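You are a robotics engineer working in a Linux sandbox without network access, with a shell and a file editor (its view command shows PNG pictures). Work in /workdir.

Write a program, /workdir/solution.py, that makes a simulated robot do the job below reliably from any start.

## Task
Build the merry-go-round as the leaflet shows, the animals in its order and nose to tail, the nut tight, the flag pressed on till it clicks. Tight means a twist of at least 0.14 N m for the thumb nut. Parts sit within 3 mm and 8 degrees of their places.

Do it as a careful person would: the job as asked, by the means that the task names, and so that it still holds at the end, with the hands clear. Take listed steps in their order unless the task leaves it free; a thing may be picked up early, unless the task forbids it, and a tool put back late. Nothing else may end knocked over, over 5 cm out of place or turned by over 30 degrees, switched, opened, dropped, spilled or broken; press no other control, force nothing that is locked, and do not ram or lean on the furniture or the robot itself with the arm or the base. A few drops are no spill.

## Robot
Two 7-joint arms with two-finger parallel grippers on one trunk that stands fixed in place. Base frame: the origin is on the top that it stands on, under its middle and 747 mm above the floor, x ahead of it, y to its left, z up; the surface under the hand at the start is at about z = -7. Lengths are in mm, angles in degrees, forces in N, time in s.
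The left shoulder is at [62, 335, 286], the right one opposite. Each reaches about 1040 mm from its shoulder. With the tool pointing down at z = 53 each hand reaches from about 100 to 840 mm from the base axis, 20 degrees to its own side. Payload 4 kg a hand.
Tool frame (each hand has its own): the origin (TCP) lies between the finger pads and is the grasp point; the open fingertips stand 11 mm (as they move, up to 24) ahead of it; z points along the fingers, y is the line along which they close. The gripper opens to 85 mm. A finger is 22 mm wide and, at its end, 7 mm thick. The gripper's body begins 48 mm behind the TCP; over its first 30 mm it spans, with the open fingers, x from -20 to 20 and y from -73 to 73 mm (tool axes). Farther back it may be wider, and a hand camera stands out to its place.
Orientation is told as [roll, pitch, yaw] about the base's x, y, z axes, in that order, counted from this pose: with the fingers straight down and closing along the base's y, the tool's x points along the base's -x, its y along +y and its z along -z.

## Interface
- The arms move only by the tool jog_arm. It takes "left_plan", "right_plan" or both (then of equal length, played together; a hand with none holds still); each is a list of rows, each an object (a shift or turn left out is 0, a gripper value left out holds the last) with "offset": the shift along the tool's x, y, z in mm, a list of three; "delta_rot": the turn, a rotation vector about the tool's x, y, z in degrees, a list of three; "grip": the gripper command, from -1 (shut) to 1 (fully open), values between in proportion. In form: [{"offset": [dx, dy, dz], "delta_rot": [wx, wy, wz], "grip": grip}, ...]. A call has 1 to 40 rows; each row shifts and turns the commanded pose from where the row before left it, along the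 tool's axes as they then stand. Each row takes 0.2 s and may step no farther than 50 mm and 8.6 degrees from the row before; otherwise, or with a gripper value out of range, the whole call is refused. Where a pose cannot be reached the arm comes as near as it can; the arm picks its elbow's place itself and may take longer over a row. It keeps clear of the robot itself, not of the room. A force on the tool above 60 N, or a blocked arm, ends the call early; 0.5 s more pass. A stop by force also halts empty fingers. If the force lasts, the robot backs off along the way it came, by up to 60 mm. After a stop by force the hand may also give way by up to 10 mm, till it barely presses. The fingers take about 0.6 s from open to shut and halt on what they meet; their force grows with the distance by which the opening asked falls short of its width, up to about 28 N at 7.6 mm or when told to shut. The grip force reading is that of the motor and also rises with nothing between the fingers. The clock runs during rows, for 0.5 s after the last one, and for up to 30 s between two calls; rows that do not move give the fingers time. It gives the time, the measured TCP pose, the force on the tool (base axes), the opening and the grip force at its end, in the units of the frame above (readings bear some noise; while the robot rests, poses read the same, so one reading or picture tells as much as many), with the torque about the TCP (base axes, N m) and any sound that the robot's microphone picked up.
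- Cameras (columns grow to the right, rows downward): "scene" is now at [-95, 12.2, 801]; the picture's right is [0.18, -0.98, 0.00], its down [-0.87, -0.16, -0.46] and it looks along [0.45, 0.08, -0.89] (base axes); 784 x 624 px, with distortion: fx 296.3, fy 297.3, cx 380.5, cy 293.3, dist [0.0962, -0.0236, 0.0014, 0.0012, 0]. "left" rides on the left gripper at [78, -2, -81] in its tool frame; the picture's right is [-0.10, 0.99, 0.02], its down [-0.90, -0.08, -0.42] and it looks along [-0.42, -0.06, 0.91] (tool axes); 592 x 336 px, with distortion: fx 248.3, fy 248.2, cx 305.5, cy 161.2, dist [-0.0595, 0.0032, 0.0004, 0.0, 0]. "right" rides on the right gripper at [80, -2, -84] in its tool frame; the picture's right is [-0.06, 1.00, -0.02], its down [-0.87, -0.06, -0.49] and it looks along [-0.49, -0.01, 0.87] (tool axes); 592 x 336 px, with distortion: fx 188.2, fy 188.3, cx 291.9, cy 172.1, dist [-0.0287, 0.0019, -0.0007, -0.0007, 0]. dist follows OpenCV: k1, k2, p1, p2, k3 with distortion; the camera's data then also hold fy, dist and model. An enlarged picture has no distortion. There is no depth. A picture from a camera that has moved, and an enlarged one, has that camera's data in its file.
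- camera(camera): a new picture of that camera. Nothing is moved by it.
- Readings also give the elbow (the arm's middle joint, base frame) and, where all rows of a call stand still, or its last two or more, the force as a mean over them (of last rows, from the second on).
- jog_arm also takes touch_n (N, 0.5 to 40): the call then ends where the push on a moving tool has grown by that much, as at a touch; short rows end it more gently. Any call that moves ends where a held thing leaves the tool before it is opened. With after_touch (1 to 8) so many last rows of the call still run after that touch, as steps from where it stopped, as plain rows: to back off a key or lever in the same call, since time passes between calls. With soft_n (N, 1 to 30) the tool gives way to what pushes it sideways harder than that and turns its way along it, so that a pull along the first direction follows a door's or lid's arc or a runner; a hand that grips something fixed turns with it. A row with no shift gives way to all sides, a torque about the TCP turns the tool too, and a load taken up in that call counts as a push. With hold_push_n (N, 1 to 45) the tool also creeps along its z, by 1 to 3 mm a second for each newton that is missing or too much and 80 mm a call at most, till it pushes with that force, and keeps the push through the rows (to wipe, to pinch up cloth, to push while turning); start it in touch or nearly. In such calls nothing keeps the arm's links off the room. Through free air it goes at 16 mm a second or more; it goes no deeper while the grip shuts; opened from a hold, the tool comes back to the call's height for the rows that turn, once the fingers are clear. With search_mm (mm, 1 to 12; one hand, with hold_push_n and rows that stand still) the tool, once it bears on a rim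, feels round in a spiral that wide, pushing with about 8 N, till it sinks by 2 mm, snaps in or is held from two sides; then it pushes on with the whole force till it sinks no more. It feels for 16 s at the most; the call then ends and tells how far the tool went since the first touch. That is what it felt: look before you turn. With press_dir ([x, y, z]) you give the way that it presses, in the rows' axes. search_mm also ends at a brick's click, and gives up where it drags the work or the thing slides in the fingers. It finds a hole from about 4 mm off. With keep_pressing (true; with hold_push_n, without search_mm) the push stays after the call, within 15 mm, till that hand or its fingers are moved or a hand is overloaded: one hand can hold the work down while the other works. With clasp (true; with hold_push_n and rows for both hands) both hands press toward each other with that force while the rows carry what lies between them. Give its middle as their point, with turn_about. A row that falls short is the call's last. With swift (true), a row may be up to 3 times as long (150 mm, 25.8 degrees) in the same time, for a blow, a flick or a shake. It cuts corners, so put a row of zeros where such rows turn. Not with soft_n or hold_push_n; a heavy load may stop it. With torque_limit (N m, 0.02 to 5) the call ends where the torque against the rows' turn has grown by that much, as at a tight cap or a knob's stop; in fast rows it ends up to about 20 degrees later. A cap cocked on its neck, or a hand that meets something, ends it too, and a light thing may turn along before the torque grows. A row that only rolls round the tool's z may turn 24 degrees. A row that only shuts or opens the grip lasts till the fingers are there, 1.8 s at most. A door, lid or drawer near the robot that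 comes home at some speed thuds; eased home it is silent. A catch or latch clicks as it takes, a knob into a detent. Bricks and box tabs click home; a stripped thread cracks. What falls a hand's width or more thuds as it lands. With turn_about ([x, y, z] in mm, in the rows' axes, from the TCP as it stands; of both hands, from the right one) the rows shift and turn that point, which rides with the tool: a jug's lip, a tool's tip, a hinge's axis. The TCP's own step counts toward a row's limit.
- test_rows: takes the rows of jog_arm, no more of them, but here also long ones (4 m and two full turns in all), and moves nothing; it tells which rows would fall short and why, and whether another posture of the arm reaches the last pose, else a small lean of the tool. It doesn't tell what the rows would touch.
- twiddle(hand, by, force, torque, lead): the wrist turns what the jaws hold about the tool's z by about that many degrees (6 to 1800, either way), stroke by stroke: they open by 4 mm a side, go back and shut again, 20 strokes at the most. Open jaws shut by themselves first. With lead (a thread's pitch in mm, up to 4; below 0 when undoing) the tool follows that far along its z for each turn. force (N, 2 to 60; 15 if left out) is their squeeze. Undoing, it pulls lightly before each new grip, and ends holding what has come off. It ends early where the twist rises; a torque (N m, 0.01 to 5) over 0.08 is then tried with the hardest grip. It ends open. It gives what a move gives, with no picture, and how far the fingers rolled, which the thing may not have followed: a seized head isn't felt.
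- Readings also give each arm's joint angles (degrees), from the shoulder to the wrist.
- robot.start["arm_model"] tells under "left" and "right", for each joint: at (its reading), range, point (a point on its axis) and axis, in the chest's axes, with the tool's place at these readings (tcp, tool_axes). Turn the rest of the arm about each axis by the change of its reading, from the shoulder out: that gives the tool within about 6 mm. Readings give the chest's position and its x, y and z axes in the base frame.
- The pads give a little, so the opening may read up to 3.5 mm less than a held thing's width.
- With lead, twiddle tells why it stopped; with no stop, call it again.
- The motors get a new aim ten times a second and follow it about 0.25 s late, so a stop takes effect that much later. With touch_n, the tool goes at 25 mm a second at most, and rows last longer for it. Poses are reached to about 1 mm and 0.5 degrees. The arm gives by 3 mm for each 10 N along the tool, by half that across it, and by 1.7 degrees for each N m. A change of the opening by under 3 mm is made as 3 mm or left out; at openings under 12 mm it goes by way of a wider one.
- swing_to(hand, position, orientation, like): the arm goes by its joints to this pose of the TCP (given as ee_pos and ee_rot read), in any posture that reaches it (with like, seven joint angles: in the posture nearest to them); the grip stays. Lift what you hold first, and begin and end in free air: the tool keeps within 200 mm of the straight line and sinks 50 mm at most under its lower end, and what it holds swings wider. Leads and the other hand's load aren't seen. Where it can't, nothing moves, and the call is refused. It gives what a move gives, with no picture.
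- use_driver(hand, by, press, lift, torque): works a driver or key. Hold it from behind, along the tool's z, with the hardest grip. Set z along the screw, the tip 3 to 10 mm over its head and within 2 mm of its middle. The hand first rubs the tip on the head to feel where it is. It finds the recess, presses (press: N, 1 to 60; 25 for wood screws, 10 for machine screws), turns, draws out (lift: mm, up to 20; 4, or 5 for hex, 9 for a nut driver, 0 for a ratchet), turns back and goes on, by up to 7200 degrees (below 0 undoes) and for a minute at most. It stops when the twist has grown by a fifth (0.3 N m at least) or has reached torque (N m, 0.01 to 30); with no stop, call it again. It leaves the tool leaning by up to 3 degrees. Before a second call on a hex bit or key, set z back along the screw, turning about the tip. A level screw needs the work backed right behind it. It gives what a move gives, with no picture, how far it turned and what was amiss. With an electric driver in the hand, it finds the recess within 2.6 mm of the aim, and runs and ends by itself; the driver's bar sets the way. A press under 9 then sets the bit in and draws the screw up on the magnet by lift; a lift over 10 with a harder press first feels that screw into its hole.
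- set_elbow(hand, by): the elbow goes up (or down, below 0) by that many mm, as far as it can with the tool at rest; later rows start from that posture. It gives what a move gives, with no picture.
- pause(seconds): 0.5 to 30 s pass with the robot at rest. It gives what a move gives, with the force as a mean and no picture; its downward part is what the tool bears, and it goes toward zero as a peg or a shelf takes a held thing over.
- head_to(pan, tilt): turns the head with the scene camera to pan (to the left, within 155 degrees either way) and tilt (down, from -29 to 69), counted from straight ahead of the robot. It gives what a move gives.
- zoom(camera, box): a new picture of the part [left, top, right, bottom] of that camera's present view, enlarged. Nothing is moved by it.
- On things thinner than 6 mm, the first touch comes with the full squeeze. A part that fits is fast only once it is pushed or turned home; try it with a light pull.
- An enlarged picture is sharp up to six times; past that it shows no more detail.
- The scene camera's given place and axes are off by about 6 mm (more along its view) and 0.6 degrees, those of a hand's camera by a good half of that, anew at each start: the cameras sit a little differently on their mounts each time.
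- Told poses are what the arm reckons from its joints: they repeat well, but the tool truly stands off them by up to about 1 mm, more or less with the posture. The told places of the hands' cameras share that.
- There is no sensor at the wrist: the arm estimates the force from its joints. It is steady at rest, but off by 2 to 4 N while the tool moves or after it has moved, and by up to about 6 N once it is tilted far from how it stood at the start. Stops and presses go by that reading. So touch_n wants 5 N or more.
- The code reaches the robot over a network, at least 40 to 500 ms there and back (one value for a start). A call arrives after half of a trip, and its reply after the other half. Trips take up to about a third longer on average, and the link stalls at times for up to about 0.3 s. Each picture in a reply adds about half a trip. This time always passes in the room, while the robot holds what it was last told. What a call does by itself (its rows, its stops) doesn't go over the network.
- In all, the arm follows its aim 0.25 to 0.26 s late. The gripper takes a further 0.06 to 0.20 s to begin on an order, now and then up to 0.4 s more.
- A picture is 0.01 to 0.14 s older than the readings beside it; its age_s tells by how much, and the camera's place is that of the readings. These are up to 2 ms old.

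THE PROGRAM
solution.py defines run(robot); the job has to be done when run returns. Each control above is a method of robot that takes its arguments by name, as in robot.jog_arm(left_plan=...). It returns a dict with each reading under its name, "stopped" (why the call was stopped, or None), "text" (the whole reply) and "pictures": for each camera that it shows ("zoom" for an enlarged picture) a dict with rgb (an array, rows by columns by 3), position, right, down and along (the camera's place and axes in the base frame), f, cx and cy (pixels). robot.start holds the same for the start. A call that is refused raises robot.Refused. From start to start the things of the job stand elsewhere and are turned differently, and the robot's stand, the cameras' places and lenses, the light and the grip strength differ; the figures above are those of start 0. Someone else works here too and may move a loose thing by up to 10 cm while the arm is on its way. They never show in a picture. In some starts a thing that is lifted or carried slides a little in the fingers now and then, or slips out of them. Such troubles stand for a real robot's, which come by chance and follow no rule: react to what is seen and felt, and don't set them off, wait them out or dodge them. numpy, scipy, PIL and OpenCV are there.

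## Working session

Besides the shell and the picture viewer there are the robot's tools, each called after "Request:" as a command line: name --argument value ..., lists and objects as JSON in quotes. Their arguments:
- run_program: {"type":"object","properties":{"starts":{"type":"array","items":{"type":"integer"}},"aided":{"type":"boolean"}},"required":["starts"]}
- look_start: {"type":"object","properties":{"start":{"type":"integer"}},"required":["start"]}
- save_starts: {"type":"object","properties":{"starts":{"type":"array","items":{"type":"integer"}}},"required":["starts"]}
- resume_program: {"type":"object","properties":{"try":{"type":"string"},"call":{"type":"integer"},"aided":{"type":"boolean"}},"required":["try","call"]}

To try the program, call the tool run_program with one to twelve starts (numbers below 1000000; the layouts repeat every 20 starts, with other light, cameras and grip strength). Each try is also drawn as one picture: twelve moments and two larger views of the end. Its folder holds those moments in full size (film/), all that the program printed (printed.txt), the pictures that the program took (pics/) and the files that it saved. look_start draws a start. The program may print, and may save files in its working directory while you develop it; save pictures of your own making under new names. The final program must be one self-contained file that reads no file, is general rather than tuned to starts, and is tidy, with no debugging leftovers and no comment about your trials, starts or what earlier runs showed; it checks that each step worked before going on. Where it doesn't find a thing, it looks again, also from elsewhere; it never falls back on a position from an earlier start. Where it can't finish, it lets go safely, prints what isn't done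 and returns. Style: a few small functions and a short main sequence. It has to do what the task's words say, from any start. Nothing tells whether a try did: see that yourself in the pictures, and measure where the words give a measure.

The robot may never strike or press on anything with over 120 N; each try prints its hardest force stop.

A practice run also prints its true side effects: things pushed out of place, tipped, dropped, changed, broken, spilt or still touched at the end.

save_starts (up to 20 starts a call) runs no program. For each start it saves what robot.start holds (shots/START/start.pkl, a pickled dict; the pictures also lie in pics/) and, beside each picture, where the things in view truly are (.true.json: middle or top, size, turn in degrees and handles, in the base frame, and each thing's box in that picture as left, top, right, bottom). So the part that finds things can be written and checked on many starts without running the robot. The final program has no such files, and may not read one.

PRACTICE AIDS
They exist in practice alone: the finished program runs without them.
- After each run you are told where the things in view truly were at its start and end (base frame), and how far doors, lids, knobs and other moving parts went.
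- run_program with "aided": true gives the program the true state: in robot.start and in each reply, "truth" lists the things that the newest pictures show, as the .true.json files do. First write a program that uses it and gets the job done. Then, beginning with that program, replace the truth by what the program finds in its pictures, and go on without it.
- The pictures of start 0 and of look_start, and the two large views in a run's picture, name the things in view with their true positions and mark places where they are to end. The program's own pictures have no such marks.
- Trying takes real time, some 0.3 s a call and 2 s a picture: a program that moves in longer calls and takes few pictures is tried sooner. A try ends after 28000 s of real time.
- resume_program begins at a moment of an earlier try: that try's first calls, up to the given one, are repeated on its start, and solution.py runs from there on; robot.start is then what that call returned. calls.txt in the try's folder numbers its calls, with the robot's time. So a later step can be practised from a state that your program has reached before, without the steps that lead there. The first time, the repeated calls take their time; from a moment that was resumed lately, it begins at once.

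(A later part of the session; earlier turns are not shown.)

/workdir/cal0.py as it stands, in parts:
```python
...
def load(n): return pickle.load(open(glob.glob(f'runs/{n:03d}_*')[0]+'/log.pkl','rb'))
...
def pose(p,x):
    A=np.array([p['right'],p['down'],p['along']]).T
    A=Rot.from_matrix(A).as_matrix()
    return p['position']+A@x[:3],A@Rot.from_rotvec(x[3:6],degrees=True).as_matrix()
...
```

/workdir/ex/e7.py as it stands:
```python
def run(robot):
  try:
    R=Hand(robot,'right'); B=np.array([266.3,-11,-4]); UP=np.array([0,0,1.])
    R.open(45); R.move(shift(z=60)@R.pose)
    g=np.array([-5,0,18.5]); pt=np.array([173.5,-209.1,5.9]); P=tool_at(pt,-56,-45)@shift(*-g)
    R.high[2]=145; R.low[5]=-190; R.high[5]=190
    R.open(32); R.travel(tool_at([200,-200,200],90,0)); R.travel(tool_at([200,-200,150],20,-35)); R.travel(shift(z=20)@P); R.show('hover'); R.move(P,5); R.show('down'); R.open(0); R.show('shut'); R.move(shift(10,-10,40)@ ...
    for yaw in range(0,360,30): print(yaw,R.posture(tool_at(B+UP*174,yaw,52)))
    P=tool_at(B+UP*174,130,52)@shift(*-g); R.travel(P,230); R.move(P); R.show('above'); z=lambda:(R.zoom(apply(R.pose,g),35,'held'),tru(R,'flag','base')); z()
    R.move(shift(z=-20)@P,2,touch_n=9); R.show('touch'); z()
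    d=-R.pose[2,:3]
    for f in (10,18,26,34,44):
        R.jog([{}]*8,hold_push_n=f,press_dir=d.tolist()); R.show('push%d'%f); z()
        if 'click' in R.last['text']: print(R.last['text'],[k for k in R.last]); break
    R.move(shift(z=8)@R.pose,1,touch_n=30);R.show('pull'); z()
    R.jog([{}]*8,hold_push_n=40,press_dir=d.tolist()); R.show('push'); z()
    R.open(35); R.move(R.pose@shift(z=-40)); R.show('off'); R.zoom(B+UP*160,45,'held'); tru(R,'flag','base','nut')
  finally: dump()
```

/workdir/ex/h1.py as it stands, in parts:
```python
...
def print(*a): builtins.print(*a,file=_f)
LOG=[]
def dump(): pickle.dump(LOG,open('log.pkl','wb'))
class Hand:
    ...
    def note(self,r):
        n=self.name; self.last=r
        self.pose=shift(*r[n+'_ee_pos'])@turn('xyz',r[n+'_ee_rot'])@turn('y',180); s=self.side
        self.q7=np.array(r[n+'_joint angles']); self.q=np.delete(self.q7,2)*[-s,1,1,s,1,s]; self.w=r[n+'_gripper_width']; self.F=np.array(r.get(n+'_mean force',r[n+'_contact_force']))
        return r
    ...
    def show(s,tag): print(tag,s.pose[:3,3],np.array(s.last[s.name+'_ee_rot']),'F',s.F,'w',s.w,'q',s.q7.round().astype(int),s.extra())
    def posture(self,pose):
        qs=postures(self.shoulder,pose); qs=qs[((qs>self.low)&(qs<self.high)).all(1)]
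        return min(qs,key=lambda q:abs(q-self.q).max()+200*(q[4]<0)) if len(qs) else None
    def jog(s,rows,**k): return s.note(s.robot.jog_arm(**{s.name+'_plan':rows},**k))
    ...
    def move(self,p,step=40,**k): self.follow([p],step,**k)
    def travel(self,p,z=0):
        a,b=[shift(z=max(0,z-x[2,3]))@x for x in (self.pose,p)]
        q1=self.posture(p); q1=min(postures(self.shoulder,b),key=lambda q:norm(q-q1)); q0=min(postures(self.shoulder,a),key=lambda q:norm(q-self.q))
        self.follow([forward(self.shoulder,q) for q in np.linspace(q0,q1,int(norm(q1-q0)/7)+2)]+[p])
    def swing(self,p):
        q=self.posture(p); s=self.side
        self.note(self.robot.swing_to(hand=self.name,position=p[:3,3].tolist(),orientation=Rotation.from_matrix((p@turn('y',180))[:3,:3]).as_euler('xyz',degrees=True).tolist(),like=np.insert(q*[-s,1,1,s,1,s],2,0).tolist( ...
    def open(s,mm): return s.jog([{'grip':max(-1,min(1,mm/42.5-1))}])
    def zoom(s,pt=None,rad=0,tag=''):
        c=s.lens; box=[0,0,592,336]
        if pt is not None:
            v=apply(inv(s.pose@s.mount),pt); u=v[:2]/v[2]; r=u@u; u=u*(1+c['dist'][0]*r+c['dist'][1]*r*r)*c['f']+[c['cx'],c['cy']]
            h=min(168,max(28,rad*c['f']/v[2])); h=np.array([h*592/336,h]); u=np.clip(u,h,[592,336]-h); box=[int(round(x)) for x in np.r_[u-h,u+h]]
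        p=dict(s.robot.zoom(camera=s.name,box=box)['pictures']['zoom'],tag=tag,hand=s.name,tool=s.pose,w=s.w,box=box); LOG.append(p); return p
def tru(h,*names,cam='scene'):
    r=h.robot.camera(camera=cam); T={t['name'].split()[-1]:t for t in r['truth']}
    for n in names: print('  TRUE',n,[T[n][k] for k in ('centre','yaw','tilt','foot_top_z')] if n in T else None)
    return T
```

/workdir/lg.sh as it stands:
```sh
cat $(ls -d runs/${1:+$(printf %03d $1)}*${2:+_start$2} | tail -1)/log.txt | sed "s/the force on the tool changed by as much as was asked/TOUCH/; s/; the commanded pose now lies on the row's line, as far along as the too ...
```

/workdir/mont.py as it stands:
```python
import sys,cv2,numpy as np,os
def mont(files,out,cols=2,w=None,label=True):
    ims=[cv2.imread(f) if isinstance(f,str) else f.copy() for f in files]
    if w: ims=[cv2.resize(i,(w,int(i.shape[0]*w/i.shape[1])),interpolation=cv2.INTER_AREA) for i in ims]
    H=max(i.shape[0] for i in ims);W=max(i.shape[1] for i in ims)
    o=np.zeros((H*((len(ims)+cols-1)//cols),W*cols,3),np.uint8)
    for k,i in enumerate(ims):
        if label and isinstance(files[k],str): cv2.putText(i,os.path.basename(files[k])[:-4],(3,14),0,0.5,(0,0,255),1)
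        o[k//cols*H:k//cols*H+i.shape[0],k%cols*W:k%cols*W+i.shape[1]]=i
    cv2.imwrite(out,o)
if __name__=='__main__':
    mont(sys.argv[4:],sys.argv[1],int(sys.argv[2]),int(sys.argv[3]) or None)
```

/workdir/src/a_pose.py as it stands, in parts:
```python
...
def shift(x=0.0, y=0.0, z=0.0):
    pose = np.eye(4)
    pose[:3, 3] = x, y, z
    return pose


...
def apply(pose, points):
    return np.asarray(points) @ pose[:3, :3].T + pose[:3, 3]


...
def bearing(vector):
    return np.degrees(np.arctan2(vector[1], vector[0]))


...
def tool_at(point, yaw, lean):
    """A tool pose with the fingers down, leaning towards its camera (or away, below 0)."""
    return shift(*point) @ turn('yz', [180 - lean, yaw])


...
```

Request:
resume_program --try "010_start10" --call 161 --aided true

```text
start 10: the program ran to its end; ended at 477 s after 43 calls; force stops 0; side effects: none; picture: runs/014_start10/film.png
truly, at the start (base frame, mm): merry-go-round base middle [266.0, -11.0, 77.0], turned -76.0 degrees; round deck middle [261.0, 181.0, 18.0], turned -75.0 degrees; cone roof middle [233.0, 393.0, 20.0], turned 57.0 degrees; wooden horse middle [375.0, -233.0, 32.0], turned 8.0 degrees; wooden elephant middle [363.0, -163.0, 29.0], turned -170.0 degrees; wooden parrot middle [395.0, -372.0, 31.0], turned -175.0 degrees; wooden fish middle [385.0, -302.0, 31.0], turned 8.0 degrees; brass collar middle [243.0, -333.0, 1.0], turned 113.0 degrees; wooden column middle [286.0, -251.0, 32.0], turned 99.0 degrees; thumb nut middle [283.0, -382.0, 17.0], turned -27.0 degrees; wooden flag middle [188.0, -222.0, 8.0], turned 29.0 degrees; leaflet middle [554.0, -13.0, 129.0], turned -87.0 degrees; printed napkin middle [589.0, -418.0, 29.0], its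 own corners [[625.0, -393.0, 4.0], [608.0, -490.0, 10.0], [508.0, -371.0, 41.0], [581.0, -334.0, -4.0]], 18% lying open; plywood rack middle [340.0, -273.0, 3.0], turned -82.0 degrees; yellow t-shirt middle [547.0, 389.0, 32.0], its own corners (two of the hem, then the upper outer ends) [[626.0, 397.0, 2.0], [554.0, 386.0, 1.0], [494.0, 486.0, 1.0], [604.0, 315.0, 1.0]], the middle of its top edge [462.0, 409.0, 5.0], 20% lying open; plastic tub middle [549.0, 399.0, 40.0], turned -88.0 degrees
truly, at the end (base frame, mm): merry-go-round base middle [266.0, -11.0, 77.0], turned -76.0 degrees; round deck middle [266.0, -11.0, 40.0], turned -73.0 degrees; cone roof middle [267.0, -11.0, 115.0], turned 82.0 degrees; wooden horse middle [314.0, 3.0, 58.0], turned 107.0 degrees; wooden elephant middle [249.0, 35.0, 55.0], turned -163.0 degrees; wooden parrot middle [395.0, -372.0, 31.0], turned -175.0 degrees; wooden fish middle [385.0, -302.0, 31.0], turned 8.0 degrees; wooden column middle [267.0, -11.0, 77.0], turned 94.0 degrees; thumb nut middle [266.0, -11.0, 138.0], turned -53.0 degrees; wooden flag middle [266.0, -17.0, 172.0], turned -96.0 degrees; plywood board middle [304.0, 272.0, 0.0], turned -89.0 degrees; leaflet middle [554.0, -13.0, 129.0], turned -87.0 degrees; plywood rack middle [340.0, -273.0, 3.0], turned -82.0 degrees; yellow t-shirt middle [547.0, 389.0, 32.0], its own corners (two of the hem, then the upper outer ends) [[626.0, 397.0, 2.0], [554.0, 386.0, 1.0], [494.0, 486.0, 1.0], [604.0, 315.0, 1.0]], the middle of its top edge [462.0, 409.0, 5.0], 20% lying open; plastic tub middle [549.0, 399.0, 40.0], turned -88.0 degrees
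```

```bash
cd /workdir && bash lg.sh
```

```text
hover [ 178.2 -216.7 42.8] [ 0.3 45.1 -55.8] F [-1.8 2.4 -2.1] w 32.5 q [ 11 54 38 145 -60 62 -146] ['436.9']
down [ 179.3 -217.2 22.6] [ -0.4 45. -56.2] F [ 0.3 0.7 -1.1] w 32.5 q [ 11 58 36 144 -64 61 -143] ['438.6']
shut [ 179.4 -217.2 22.8] [ -0.4 45. -56.2] F [ 0.3 0.7 -0.7] w 17.9 q [ 11 58 36 144 -64 61 -143] ['439.9']
 TRUE flag [[198, -232, 47], 28, 97, [28, 67]]
0 [ 96.7 29.3 129.2 -68.3 57.4 -25.6]
30 None
60 None
90 None
120 [ 18.2 30.9 124.8 62.6 60.3 27.6]
150 [ 25.3 39.8 102.5 41.5 77.7 31. ]
180 [35.3 48.3 82.6 27.2 94.8 26. ]
210 [ 46.6 54.5 68.1 13.6 107.7 14.6]
240 None
270 [ 69.9 53.6 70.3 -16.4 105.7 -17.3]
300 [ 81. 46.7 86.1 -29.8 91.7 -27.5]
330 [ 90.6 38.1 106.7 -44.8 74.3 -31.1]
above [278.5 -24. 178. ] [ -0.2 -51.7 130.1] F [-0.4 0.5 -0.8] w 17.9 q [ 35 34 25 116 -58 79 -23] ['450.1']
 TRUE flag [[266, -16, 189], -95, 0, [166, 213]]
 TRUE base [[266, -11, 77], -76, 0, [-4, 158]]
touch [278.1 -24.6 168.4] [ -0.2 -52. 130.1] F [-1.2 1.2 0. ] w 17.9 q [ 35 36 24 117 -59 78 -21] ['453.1', "stopped in row 9 (right hand): TOUCH"]
 TRUE flag [[266, -17, 179], -95, 0, [156, 203]]
 TRUE base [[266, -11, 77], -76, 0, [-4, 158]]
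push10 [278.3 -24.7 168.1] [ -0.3 -52.4 130.3] F [-1.5 -0.5 9.8] w 17.9 q [ 34 36 24 117 -59 79 -21] ['456.0']
 TRUE flag [[266, -17, 179], -95, 1, [156, 202]]
 TRUE base [[266, -11, 77], -76, 0, [-4, 158]]
push18 [278.4 -24.8 167.9] [ -0.4 -52.7 130.3] F [-1.9 -1.6 17.2] w 17.9 q [ 34 36 24 117 -59 79 -21] ['458.8']
 TRUE flag [[266, -17, 179], -95, 1, [156, 202]]
 TRUE base [[266, -11, 77], -76, 0, [-4, 158]]
push26 [278.7 -24.7 167.7] [ -0.5 -53. 130.4] F [-2.2 -2.5 25.5] w 17.9 q [ 34 37 24 117 -59 79 -20] ['461.7']
 TRUE flag [[267, -17, 179], -95, 1, [156, 202]]
 TRUE base [[266, -11, 77], -76, 0, [-4, 158]]
push34 [278.7 -24.8 167.5] [ -0.5 -53.2 130.5] F [-2.1 -4.1 33.1] w 17.9 q [ 34 37 24 117 -59 79 -20] ['464.5']
 TRUE flag [[267, -17, 179], -95, 1, [155, 202]]
 TRUE base [[266, -11, 77], -76, 0, [-4, 158]]
push44 [278.8 -24.9 167.3] [ -0.7 -53.6 130.7] F [-1.7 -6. 43.1] w 17.9 q [ 33 37 24 117 -60 80 -20] ['467.4']
 TRUE flag [[267, -18, 179], -95, 2, [155, 202]]
 TRUE base [[266, -11, 77], -76, 0, [-4, 158]]
pull [278.4 -24.2 168.1] [ -0.5 -52.9 130.6] F [-0.4 1.4 1.7] w 17.9 q [ 34 36 23 117 -59 79 -21] ['469.2', "stopped in row 3 (right hand): TOUCH"]
 TRUE flag [[266, -17, 179], -95, 1, [156, 203]]
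 TRUE base [[266, -11, 77], -76, 0, [-4, 158]]
push [278.6 -24.4 167.4] [ -0.5 -53.6 130.8] F [-0.7 -4.7 33.5] w 17.9 q [ 33 37 23 116 -59 79 -20] ['472.2']
 TRUE flag [[267, -17, 179], -95, 2, [155, 202]]
 TRUE base [[266, -11, 77], -76, 0, [-4, 158]]
off [297.9 -48.8 174.9] [ 0.1 -52.1 129.7] F [-2.2 1.7 -0.5] w 34.7 q [ 30 36 24 114 -56 81 -22] ['476.1']
 TRUE flag [[266, -17, 172], -96, 0, [148, 195]]
 TRUE base [[266, -11, 77], -76, 0, [-4, 158]]
 TRUE nut [[266, -11, 138], -53, 0, [132, 145]]
```

```bash
cd /workdir && python - <<'E'
s=open('ex/e7.py').read()
s=s[:s.index("    d=-R.pose")].replace("    for yaw in range(0,360,30): print(yaw,R.posture(tool_at(B+UP*174,yaw,52)))\n","")+'''    R.open(35); R.move(R.pose@shift(z=-40)); R.show('off'); R.zoom(B+UP*165,40,'held'); tru(R,'flag','base','nut')
    P=tool_at(B+UP*235,180,0); R.travel(P,250); R.open(0); R.move(P); R.move(shift(z=-30)@P,2,touch_n=7); R.show('touch'); z()
    for f in (5,10,18,26,34,44):
        R.jog([{}]*8,hold_push_n=f); R.show('push%d'%f); tru(R,'flag')
        if 'click' in R.last['text']: print([k for k in R.last],R.last.get('heard'))
    R.move(P); R.show('up'); z(); R.travel(tool_at(B+UP*195+[30,-30,0],130,52),250); R.zoom(B+UP*165,40,'held'); tru(R,'flag','base','nut'); R.move(shift(50,-50,80)@R.pose)
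  finally: dump()
'''
open('ex/e8.py','w').write(s)
E
cat src/a_pose.py ex/h1.py ex/e8.py > solution.py
```

```text
(no output)
```

Request:
resume_program --try "010_start10" --call 161 --aided true

```text
start 10: the program ran to its end; ended at 488 s after 47 calls; force stops 0; side effects: none; picture: runs/015_start10/film.png
truly, at the start (base frame, mm): merry-go-round base middle [266.0, -11.0, 77.0], turned -76.0 degrees; round deck middle [261.0, 181.0, 18.0], turned -75.0 degrees; cone roof middle [233.0, 393.0, 20.0], turned 57.0 degrees; wooden horse middle [375.0, -233.0, 32.0], turned 8.0 degrees; wooden elephant middle [363.0, -163.0, 29.0], turned -170.0 degrees; wooden parrot middle [395.0, -372.0, 31.0], turned -175.0 degrees; wooden fish middle [385.0, -302.0, 31.0], turned 8.0 degrees; brass collar middle [243.0, -333.0, 1.0], turned 113.0 degrees; wooden column middle [286.0, -251.0, 32.0], turned 99.0 degrees; thumb nut middle [283.0, -382.0, 17.0], turned -27.0 degrees; wooden flag middle [188.0, -222.0, 8.0], turned 29.0 degrees; leaflet middle [554.0, -13.0, 129.0], turned -87.0 degrees; printed napkin middle [589.0, -418.0, 29.0], its own corners [[625.0, -393.0, 4.0], [608.0, -490.0, 10.0], [508.0, -371.0, 41.0], [581.0, -334.0, -4.0]], 18% lying open; plywood rack middle [340.0, -273.0, 3.0], turned -82.0 degrees; yellow t-shirt middle [547.0, 389.0, 32.0], its own corners (two of the hem, then the upper outer ends) [[626.0, 397.0, 2.0], [554.0, 386.0, 1.0], [494.0, 486.0, 1.0], [604.0, 315.0, 1.0]], the middle of its top edge [462.0, 409.0, 5.0], 20% lying open; plastic tub middle [549.0, 399.0, 40.0], turned -88.0 degrees
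truly, at the end (base frame, mm): merry-go-round base middle [266.0, -11.0, 77.0], turned -76.0 degrees; round deck middle [266.0, -11.0, 40.0], turned -73.0 degrees; cone roof middle [267.0, -11.0, 115.0], turned 82.0 degrees; wooden horse middle [314.0, 3.0, 58.0], turned 107.0 degrees; wooden elephant middle [249.0, 35.0, 55.0], turned -163.0 degrees; wooden parrot middle [395.0, -372.0, 31.0], turned -175.0 degrees; wooden fish middle [385.0, -302.0, 31.0], turned 8.0 degrees; wooden column middle [267.0, -11.0, 77.0], turned 94.0 degrees; thumb nut middle [266.0, -11.0, 138.0], turned -53.0 degrees; wooden flag middle [265.0, -17.0, 170.0], turned -106.0 degrees; plywood board middle [304.0, 272.0, 0.0], turned -89.0 degrees; leaflet middle [554.0, -13.0, 129.0], turned -87.0 degrees; yellow t-shirt middle [547.0, 389.0, 32.0], its own corners (two of the hem, then the upper outer ends) [[626.0, 397.0, 2.0], [554.0, 386.0, 1.0], [494.0, 486.0, 1.0], [604.0, 315.0, 1.0]], the middle of its top edge [462.0, 409.0, 5.0], 20% lying open; plastic tub middle [549.0, 399.0, 40.0], turned -88.0 degrees; plywood rack middle [340.0, -273.0, 3.0], turned -82.0 degrees
```

```bash
cd /workdir && bash lg.sh; cat > sh.py <<'E'
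import sys,pickle,cv2,numpy as np,glob
from mont import mont
run=sorted(glob.glob(f'runs/*{sys.argv[1]}*'))[-1]
L=pickle.load(open(run+'/log.pkl','rb'))
cols=int(sys.argv[2]); tags=sys.argv[3:]
ims=[]
for k,p in enumerate(L):
    if p['tag'] in tags or str(k) in tags or not tags:
        im=np.ascontiguousarray(p['rgb'][::-1,::-1,::-1]); cv2.putText(im,f"{k} {p['tag']}",(3,14),0,.5,(0,0,255),1); ims.append(im)
mont(ims,'v/a.png',cols,min(592,1260//cols))
E
python sh.py 015_ 3
```

```text
hover [ 178.1 -216.3 42.6] [ 0. 45.1 -56.2] F [-1.7 2.6 -1.8] w 32.5 q [ 11 54 38 145 -60 62 -146] ['436.9']
down [ 178.7 -217.6 21.8] [ 0.1 45.1 -56. ] F [-0.1 0.1 -1.5] w 32.5 q [ 10 58 36 144 -64 61 -142] ['438.6']
shut [ 179.2 -217. 21.9] [ 0. 45.1 -55.8] F [-0.5 -0.2 -0.6] w 17.9 q [ 10 58 36 144 -64 61 -142] ['439.9']
 TRUE flag [[198, -234, 48], 27, 97, [29, 68]]
above [277.7 -24.3 177.9] [ -0.5 -52.1 130.7] F [-0.9 1.2 -1.3] w 17.9 q [ 35 35 24 116 -58 79 -22] ['450.0']
 TRUE flag [[266, -18, 190], -101, 0, [166, 213]]
 TRUE base [[266, -11, 77], -76, 0, [-4, 158]]
touch [277.1 -24.2 168.3] [ 0. -52. 129.8] F [-0.9 1.5 -1.2] w 17.9 q [ 35 36 24 117 -59 78 -22] ['453.1', "stopped in row 9 (right hand): TOUCH"]
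 TRUE flag [[266, -18, 180], -101, 0, [157, 203]]
 TRUE base [[266, -11, 77], -76, 0, [-4, 158]]
off [297.8 -49.6 193.5] [ -0.1 -52. 129.9] F [-0.2 2.2 -1.3] w 35.6 q [ 31 34 26 114 -55 83 -24] ['455.9']
 TRUE flag [[265, -16, 172], -106, 0, [148, 195]]
 TRUE base [[266, -11, 77], -76, 0, [-4, 158]]
 TRUE nut [[266, -11, 138], -53, 0, [132, 145]]
touch [266.5 -10.3 218.3] [ 0.3 -0.1 -179.8] F [-0.2 1.3 -1.6] w 0.0 q [ 73 16 20 106 -6 59 -50] ['464.8', "stopped in row 10 (right hand): TOUCH"]
 TRUE flag [[265, -16, 172], -106, 0, [148, 195]]
 TRUE base [[266, -11, 77], -76, 0, [-4, 158]]
push5 [266.4 -10.3 218.1] [ 0.1 0. -179.8] F [-0.6 -0.2 4.9] w 0.0 q [ 73 16 20 106 -6 59 -50] ['467.7']
 TRUE flag [[265, -16, 171], -106, 0, [148, 195]]
push10 [266.9 -9.5 217.9] [ 0. 0.1 -179.8] F [-1.2 -0.2 9.8] w 0.0 q [ 73 16 20 106 -6 59 -50] ['470.2']
 TRUE flag [[265, -16, 171], -106, 2, [148, 195]]
push18 [267.3 -9.1 217. ] [ -0.2 0.2 -179.8] F [-1.6 -0.6 16.8] w 0.0 q [ 73 16 20 107 -6 58 -50] ['472.8', 'heard: snap']
 TRUE flag [[265, -16, 171], -106, 3, [147, 195]]
push26 [267.4 -9. 217. ] [ -0.4 0.1 -179.8] F [-2.9 -2.3 25.3] w 0.0 q [ 73 16 20 107 -6 58 -50] ['475.4']
 TRUE flag [[265, -16, 171], -106, 3, [147, 195]]
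push34 [267.4 -8.8 216.9] [ -0.5 0.2 -179.8] F [-4.2 -4.1 33.3] w 0.0 q [ 72 16 20 107 -6 58 -50] ['478.0']
 TRUE flag [[265, -15, 171], -106, 3, [147, 195]]
push44 [267.4 -8.6 216.8] [ -0.7 0.1 -179.8] F [-6.4 -5.9 43.5] w 0.0 q [ 72 16 20 107 -6 58 -50] ['480.7']
 TRUE flag [[266, -15, 171], -106, 4, [147, 195]]
up [266.4 -9.9 217.1] [ 0. 0. 179.8] F [-0.4 1.6 16. ] w 0.0 q [ 72 16 20 106 -6 59 -51] ['481.9']
 TRUE flag [[265, -17, 170], -106, 0, [147, 193]]
 TRUE base [[266, -11, 77], -76, 0, [-4, 158]]
 TRUE flag [[265, -17, 170], -106, 0, [147, 193]]
 TRUE base [[266, -11, 77], -76, 0, [-4, 158]]
 TRUE nut [[266, -11, 138], -53, 0, [132, 145]]
```

```bash
cd /workdir && cat > ex/e9.py <<'E'
def view(h,pt,yaw,lean,dist):
    P=tool_at((0,0,0),yaw,lean); return shift(*(pt-apply(P@h.mount,[0,0,dist])))@P
def ok(h,P):
    q=h.posture(P); return q is not None and q[4]>20 and q[2]<136 and abs(q[5])<150 and abs(q[3])<130 and -h.side*q[0]<75
def run(robot):
  try:
    L,R=Hand(robot,'left'),Hand(robot,'right'); T={t['name'].split()[-1]:t for t in robot.start['truth']}
    LOG.append({'tag':'meta','truth':T,'mount':{h.name:h.mount for h in (L,R)},'lens':{h.name:{k:v for k,v in h.lens.items() if k!='rgb'} for h in (L,R)}})
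    park=lambda h:tool_at((400,420*h.side,350),180,0)
    for h in L,R: h.move(shift(z=370-h.pose[2,3])@h.pose)
    for h in L,R: h.swing(park(h)); h.show('park')
    for h in L,R:
        s=h.side; names=['deck','roof'] if s>0 else 'collar nut flag column horse elephant parrot fish'.split(); seen=set()
        for k,P in enumerate([park(h),tool_at((330,330*s,350),180,10),tool_at((410,120*s,350),180,0)]):
            h.travel(P); h.zoom(tag='wide'); T.update(tru(h,cam=h.name))
            for n in names:
                if n in T and n not in seen and (k==2 or (k==0 and abs(T[n]['centre'][1])>270 and T[n]['centre'][0]>200) or (k==1 and T[n]['centre'][0]<=200)):
                    seen.add(n); h.zoom(np.array(T[n]['centre']),max(T[n]['size'])/2+22,'far '+n)
        B=np.array(T['base']['centre']); az=bearing(B-h.shoulder)
        for dy,lean,dist in ((180,20,330),(120,20,280),(100,-25,290),(180,0,270),(260,-25,290),(240,20,280)):
            for d in (0,15,-15,30,-30,45,-45,60,-60):
                P=view(h,B-[0,0,10],az+dy+d,lean,dist)
                if ok(h,P): h.travel(P,260); h.zoom(B-[0,0,20],105,'cal'); h.show('cal'); break
        for n in names:
            C=np.array(T[n]['centre']); dist=310 if norm((C-B)[:2])<140 else 235
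            c=[P for P in (view(h,C,y,l,dist) for l in (-30,-20) for y in range(0,360,15)) if ok(h,P)]
            if c:
                P=min(c,key=lambda P:abs(h.posture(P)-h.q).max()+3*max(0,apply(P,[0,0,-150])[0]-450)); h.travel(P,230); h.zoom(C,max(T[n]['size'])/2+12,'near '+n)
        if s<0:
            h.travel(tool_at((330,-10,380),0,25),380); h.zoom(tag='leaf'); h.zoom(np.array(T['leaflet']['centre']),165,'leafz'); h.show('leaf')
        h.travel(park(h),350); h.show('park')
  finally: dump()
E
cat src/a_pose.py ex/h1.py ex/e9.py > solution.py
```

```text
(no output)
```

Request:
run_program --starts '[2]' --aided true

```text
start 2: the program ran to its end; ended at 121 s after 73 calls; force stops 0; side effects: none; picture: runs/016_start2/film.png
truly, at the start (base frame, mm): merry-go-round base middle [263.0, -149.0, 74.0], turned -85.0 degrees; round deck middle [291.0, 57.0, 18.0], turned -149.0 degrees; cone roof middle [258.0, 238.0, 20.0], turned 25.0 degrees; wooden horse middle [364.0, -415.0, 31.0], turned 178.0 degrees; wooden elephant middle [365.0, -280.0, 28.0], turned 180.0 degrees; wooden parrot middle [362.0, -483.0, 30.0], turned 178.0 degrees; wooden fish middle [365.0, -348.0, 30.0], turned 178.0 degrees; brass collar middle [121.0, -263.0, 1.0], turned 1.0 degrees; wooden column middle [275.0, -324.0, 31.0], turned 100.0 degrees; thumb nut middle [57.0, -428.0, 3.0], turned 122.0 degrees; wooden flag middle [413.0, -383.0, 3.0], turned -3.0 degrees; leaflet middle [539.0, -147.0, 129.0], turned -87.0 degrees; printed napkin middle [572.0, -541.0, 29.0], its own corners [[608.0, -517.0, 4.0], [591.0, -614.0, 10.0], [490.0, -495.0, 41.0], [564.0, -457.0, -3.0]], 18% lying open; plywood board middle [309.0, 130.0, 1.0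], turned -83.0 degrees; plywood rack middle [326.0, -380.0, 3.0], turned -92.0 degrees; yellow t-shirt middle [528.0, 266.0, 33.0], its own corners (two of the hem, then the upper outer ends) [[607.0, 273.0, 2.0], [536.0, 262.0, 2.0], [475.0, 362.0, 2.0], [586.0, 191.0, 2.0]], the middle of its top edge [444.0, 285.0, 6.0], 20% lying open
truly, at the end (base frame, mm): merry-go-round base middle [263.0, -149.0, 74.0], turned -85.0 degrees; round deck middle [291.0, 57.0, 18.0], turned -149.0 degrees; cone roof middle [258.0, 238.0, 20.0], turned 25.0 degrees; wooden horse middle [364.0, -415.0, 31.0], turned 178.0 degrees; wooden elephant middle [365.0, -280.0, 28.0], turned 180.0 degrees; wooden parrot middle [362.0, -483.0, 30.0], turned 178.0 degrees; wooden fish middle [365.0, -348.0, 30.0], turned 178.0 degrees; brass collar middle [121.0, -263.0, 1.0], turned 1.0 degrees; wooden column middle [275.0, -324.0, 31.0], turned 100.0 degrees; thumb nut middle [57.0, -428.0, 3.0], turned 122.0 degrees; wooden flag middle [413.0, -383.0, 3.0], turned -3.0 degrees; plywood rack middle [326.0, -380.0, 3.0], turned -92.0 degrees; yellow t-shirt middle [528.0, 266.0, 33.0], its own corners (two of the hem, then the upper outer ends) [[607.0, 273.0, 2.0], [536.0, 262.0, 2.0], [475.0, 362.0, 2.0], [586.0, 191.0, 2.0]], the middle of its top edge [444.0, 285.0, 6.0], 20% lying open; plastic tub middle [531.0, 275.0, 45.0], turned -88.0 degrees; printed napkin middle [572.0, -541.0, 29.0], its own corners [[608.0, -517.0, 4.0], [591.0, -614.0, 10.0], [490.0, -495.0, 41.0], [564.0, -457.0, -3.0]], 18% lying open; leaflet middle [539.0, -147.0, 129.0], turned -87.0 degrees
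```

```bash
cd /workdir && bash lg.sh | cut -c1-200; sed -i "s/or not tags:/or (not tags and 'rgb' in p):/" sh.py; python sh.py 016_ 2 wide leaf leafz
```

```text
park [400. 420.1 349.8] [ 0. 0. 179.9] F [ 0.1 -0.5 -0.8] w 85.2 q [-11 6 5 93 0 82 16] ['9.1']
park [ 399.8 -419.9 350. ] [ -0.1 0.1 -179.9] F [-0.8 -0.5 -0.1] w 85.2 q [-10 5 6 93 -1 82 16] ['17.7']
cal [ 284.1 -120.1 244.1] [-0.4 25.2 32.7] F [ 1.3 0. -1.9] w 85.2 q [ 18 42 -57 81 10 68 79] ['29.9']
cal [ 265.4 -188. 223.6] [ -0.2 -0.2 113.1] F [ 1.4 -0.1 0.2] w 85.2 q [ 57 40 -23 68 15 76 -12] ['34.6']
cal [ 358. -174. 206.5] [ -0.1 -20. 172.8] F [ 0.8 1.1 -0.4] w 85.2 q [ 48 56 -14 41 -4 98 -50] ['38.0']
park [399.7 420.5 350.1] [ -0.1 0. -179.8] F [ 0.7 -1.3 -2.2] w 85.2 q [29 6 50 94 -5 82 21] ['52.9']
cal [339.8 -64.4 259.6] [ 0. -19.8 -138. ] F [-1.3 0.8 -0.1] w 85.2 q [ 26 30 -27 82 10 91 -12] ['63.5']
cal [ 343.1 -163.7 222.7] [ 0. -20.3 161.4] F [ 0.2 2. -2.2] w 85.2 q [ 9 20 -13 102 -9 73 -37] ['67.5']
cal [239. -98.5 242.6] [ 0.2 25.2 127. ] F [ 0.3 -0.6 2.7] w 85.2 q [ 59 13 -17 111 24 75 -140] ['72.3']
cal [ 269.6 -128.7 231.9] [ 0. -0.2 -138.3] F [-0.4 0.8 1.5] w 85.2 q [ 29 4 -16 118 1 59 -3] ['77.5']
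cal [ 283.4 -202. 242.6] [ 0.3 25. -58.3] F [ 0.9 1.8 -0.1] w 85.2 q [ 3 5 0 121 -24 69 130] ['82.7']
cal [234.2 -71.4 223. ] [ 0.2 -19.9 -78.1] F [-0.6 0.4 0.5] w 85.2 q [ 53 19 -18 105 16 75 24] ['87.5']
leaf [332.2 -9. 378. ] [ -0.3 -24.7 0.1] F [ 2.6 -2.3 -0.2] w 85.2 q [ 40 7 -30 92 28 75 105] ['112.0']
park [ 399.6 -420.6 350.2] [ 0.1 0.2 179.9] F [1.6 1.5 0. ] w 85.2 q [-3 5 13 93 -1 82 16] ['121.0']
```

View /workdir/v/a.png

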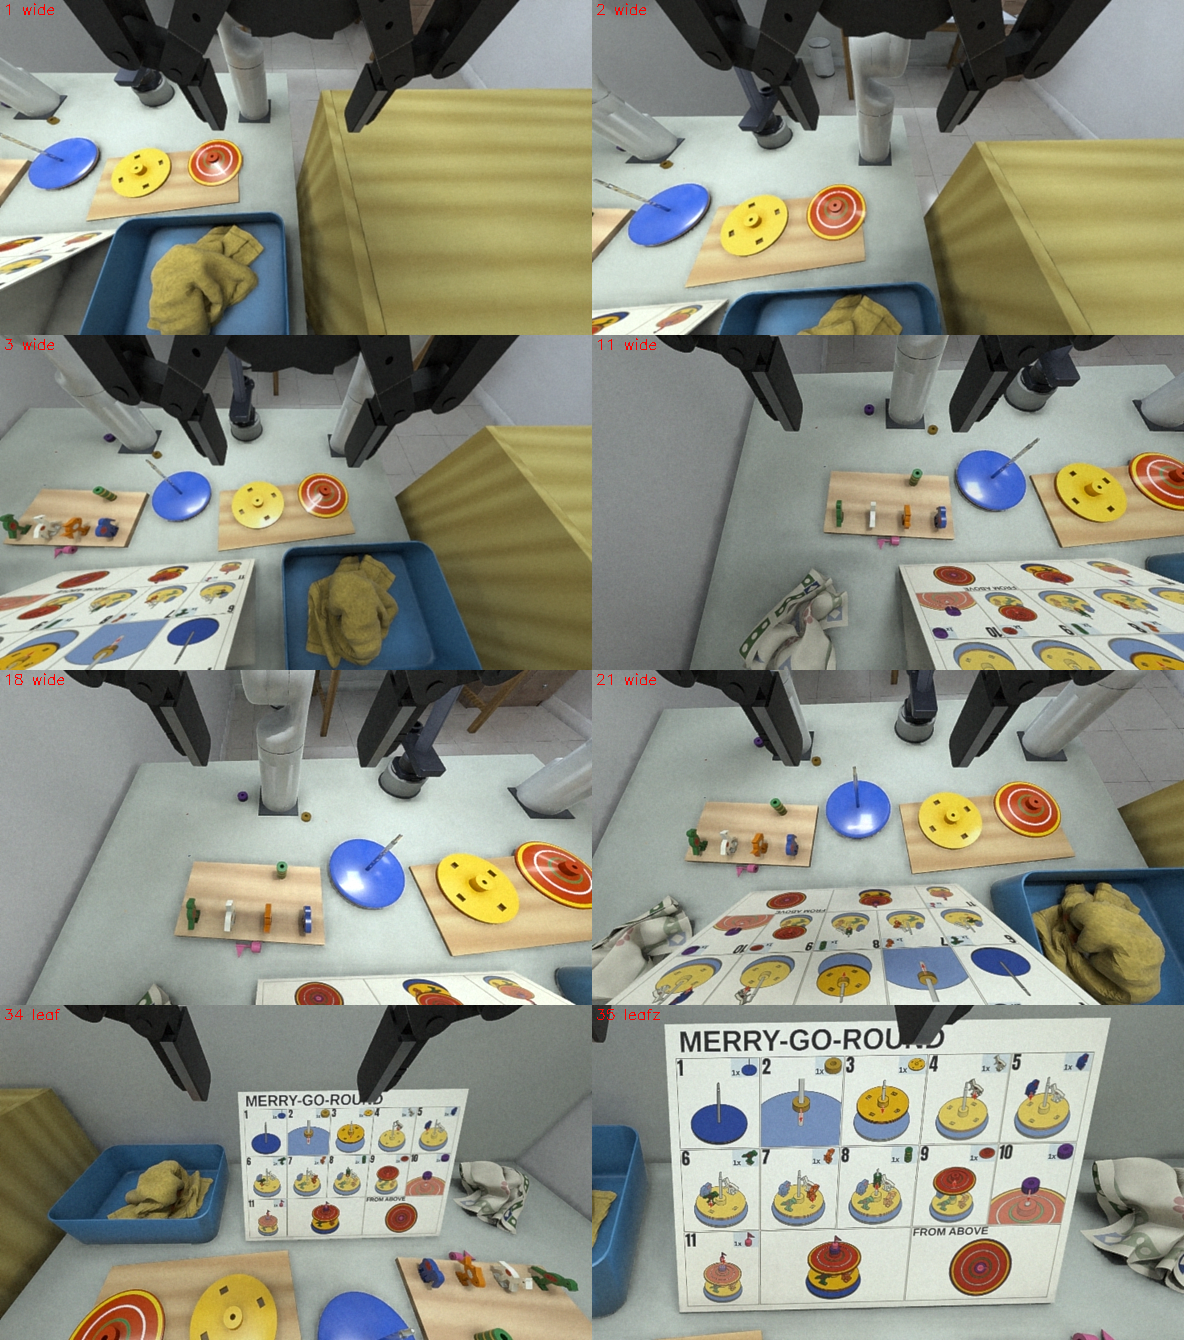

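```bash
cd /workdir && python - <<'E'
s=open('ex/h1.py').read()
s=s.replace("    def swing(self,p):","""        if abs(np.sin(np.radians(self.q7[1]))*self.q7[2])>12:
            self.show('swivel'); self.note(self.robot.set_elbow(hand=self.name,by=150)); self.show('raised')
    def swing(self,p):""")
s=s.replace("self.note(self.robot.set_elbow(hand=self.name,by=150)); self.show('raised')","\n            try: self.note(self.robot.set_elbow(hand=self.name,by=150)); self.show('raised')\n            except self.robot.Refused as e: print(e)").replace("self.show('swivel'); \n","self.show('swivel')\n")
open('ex/h1.py','w').write(s)
E
cat src/a_pose.py ex/h1.py ex/e9.py > solution.py; python -m py_compile solution.py
```

```text
(no output)
```

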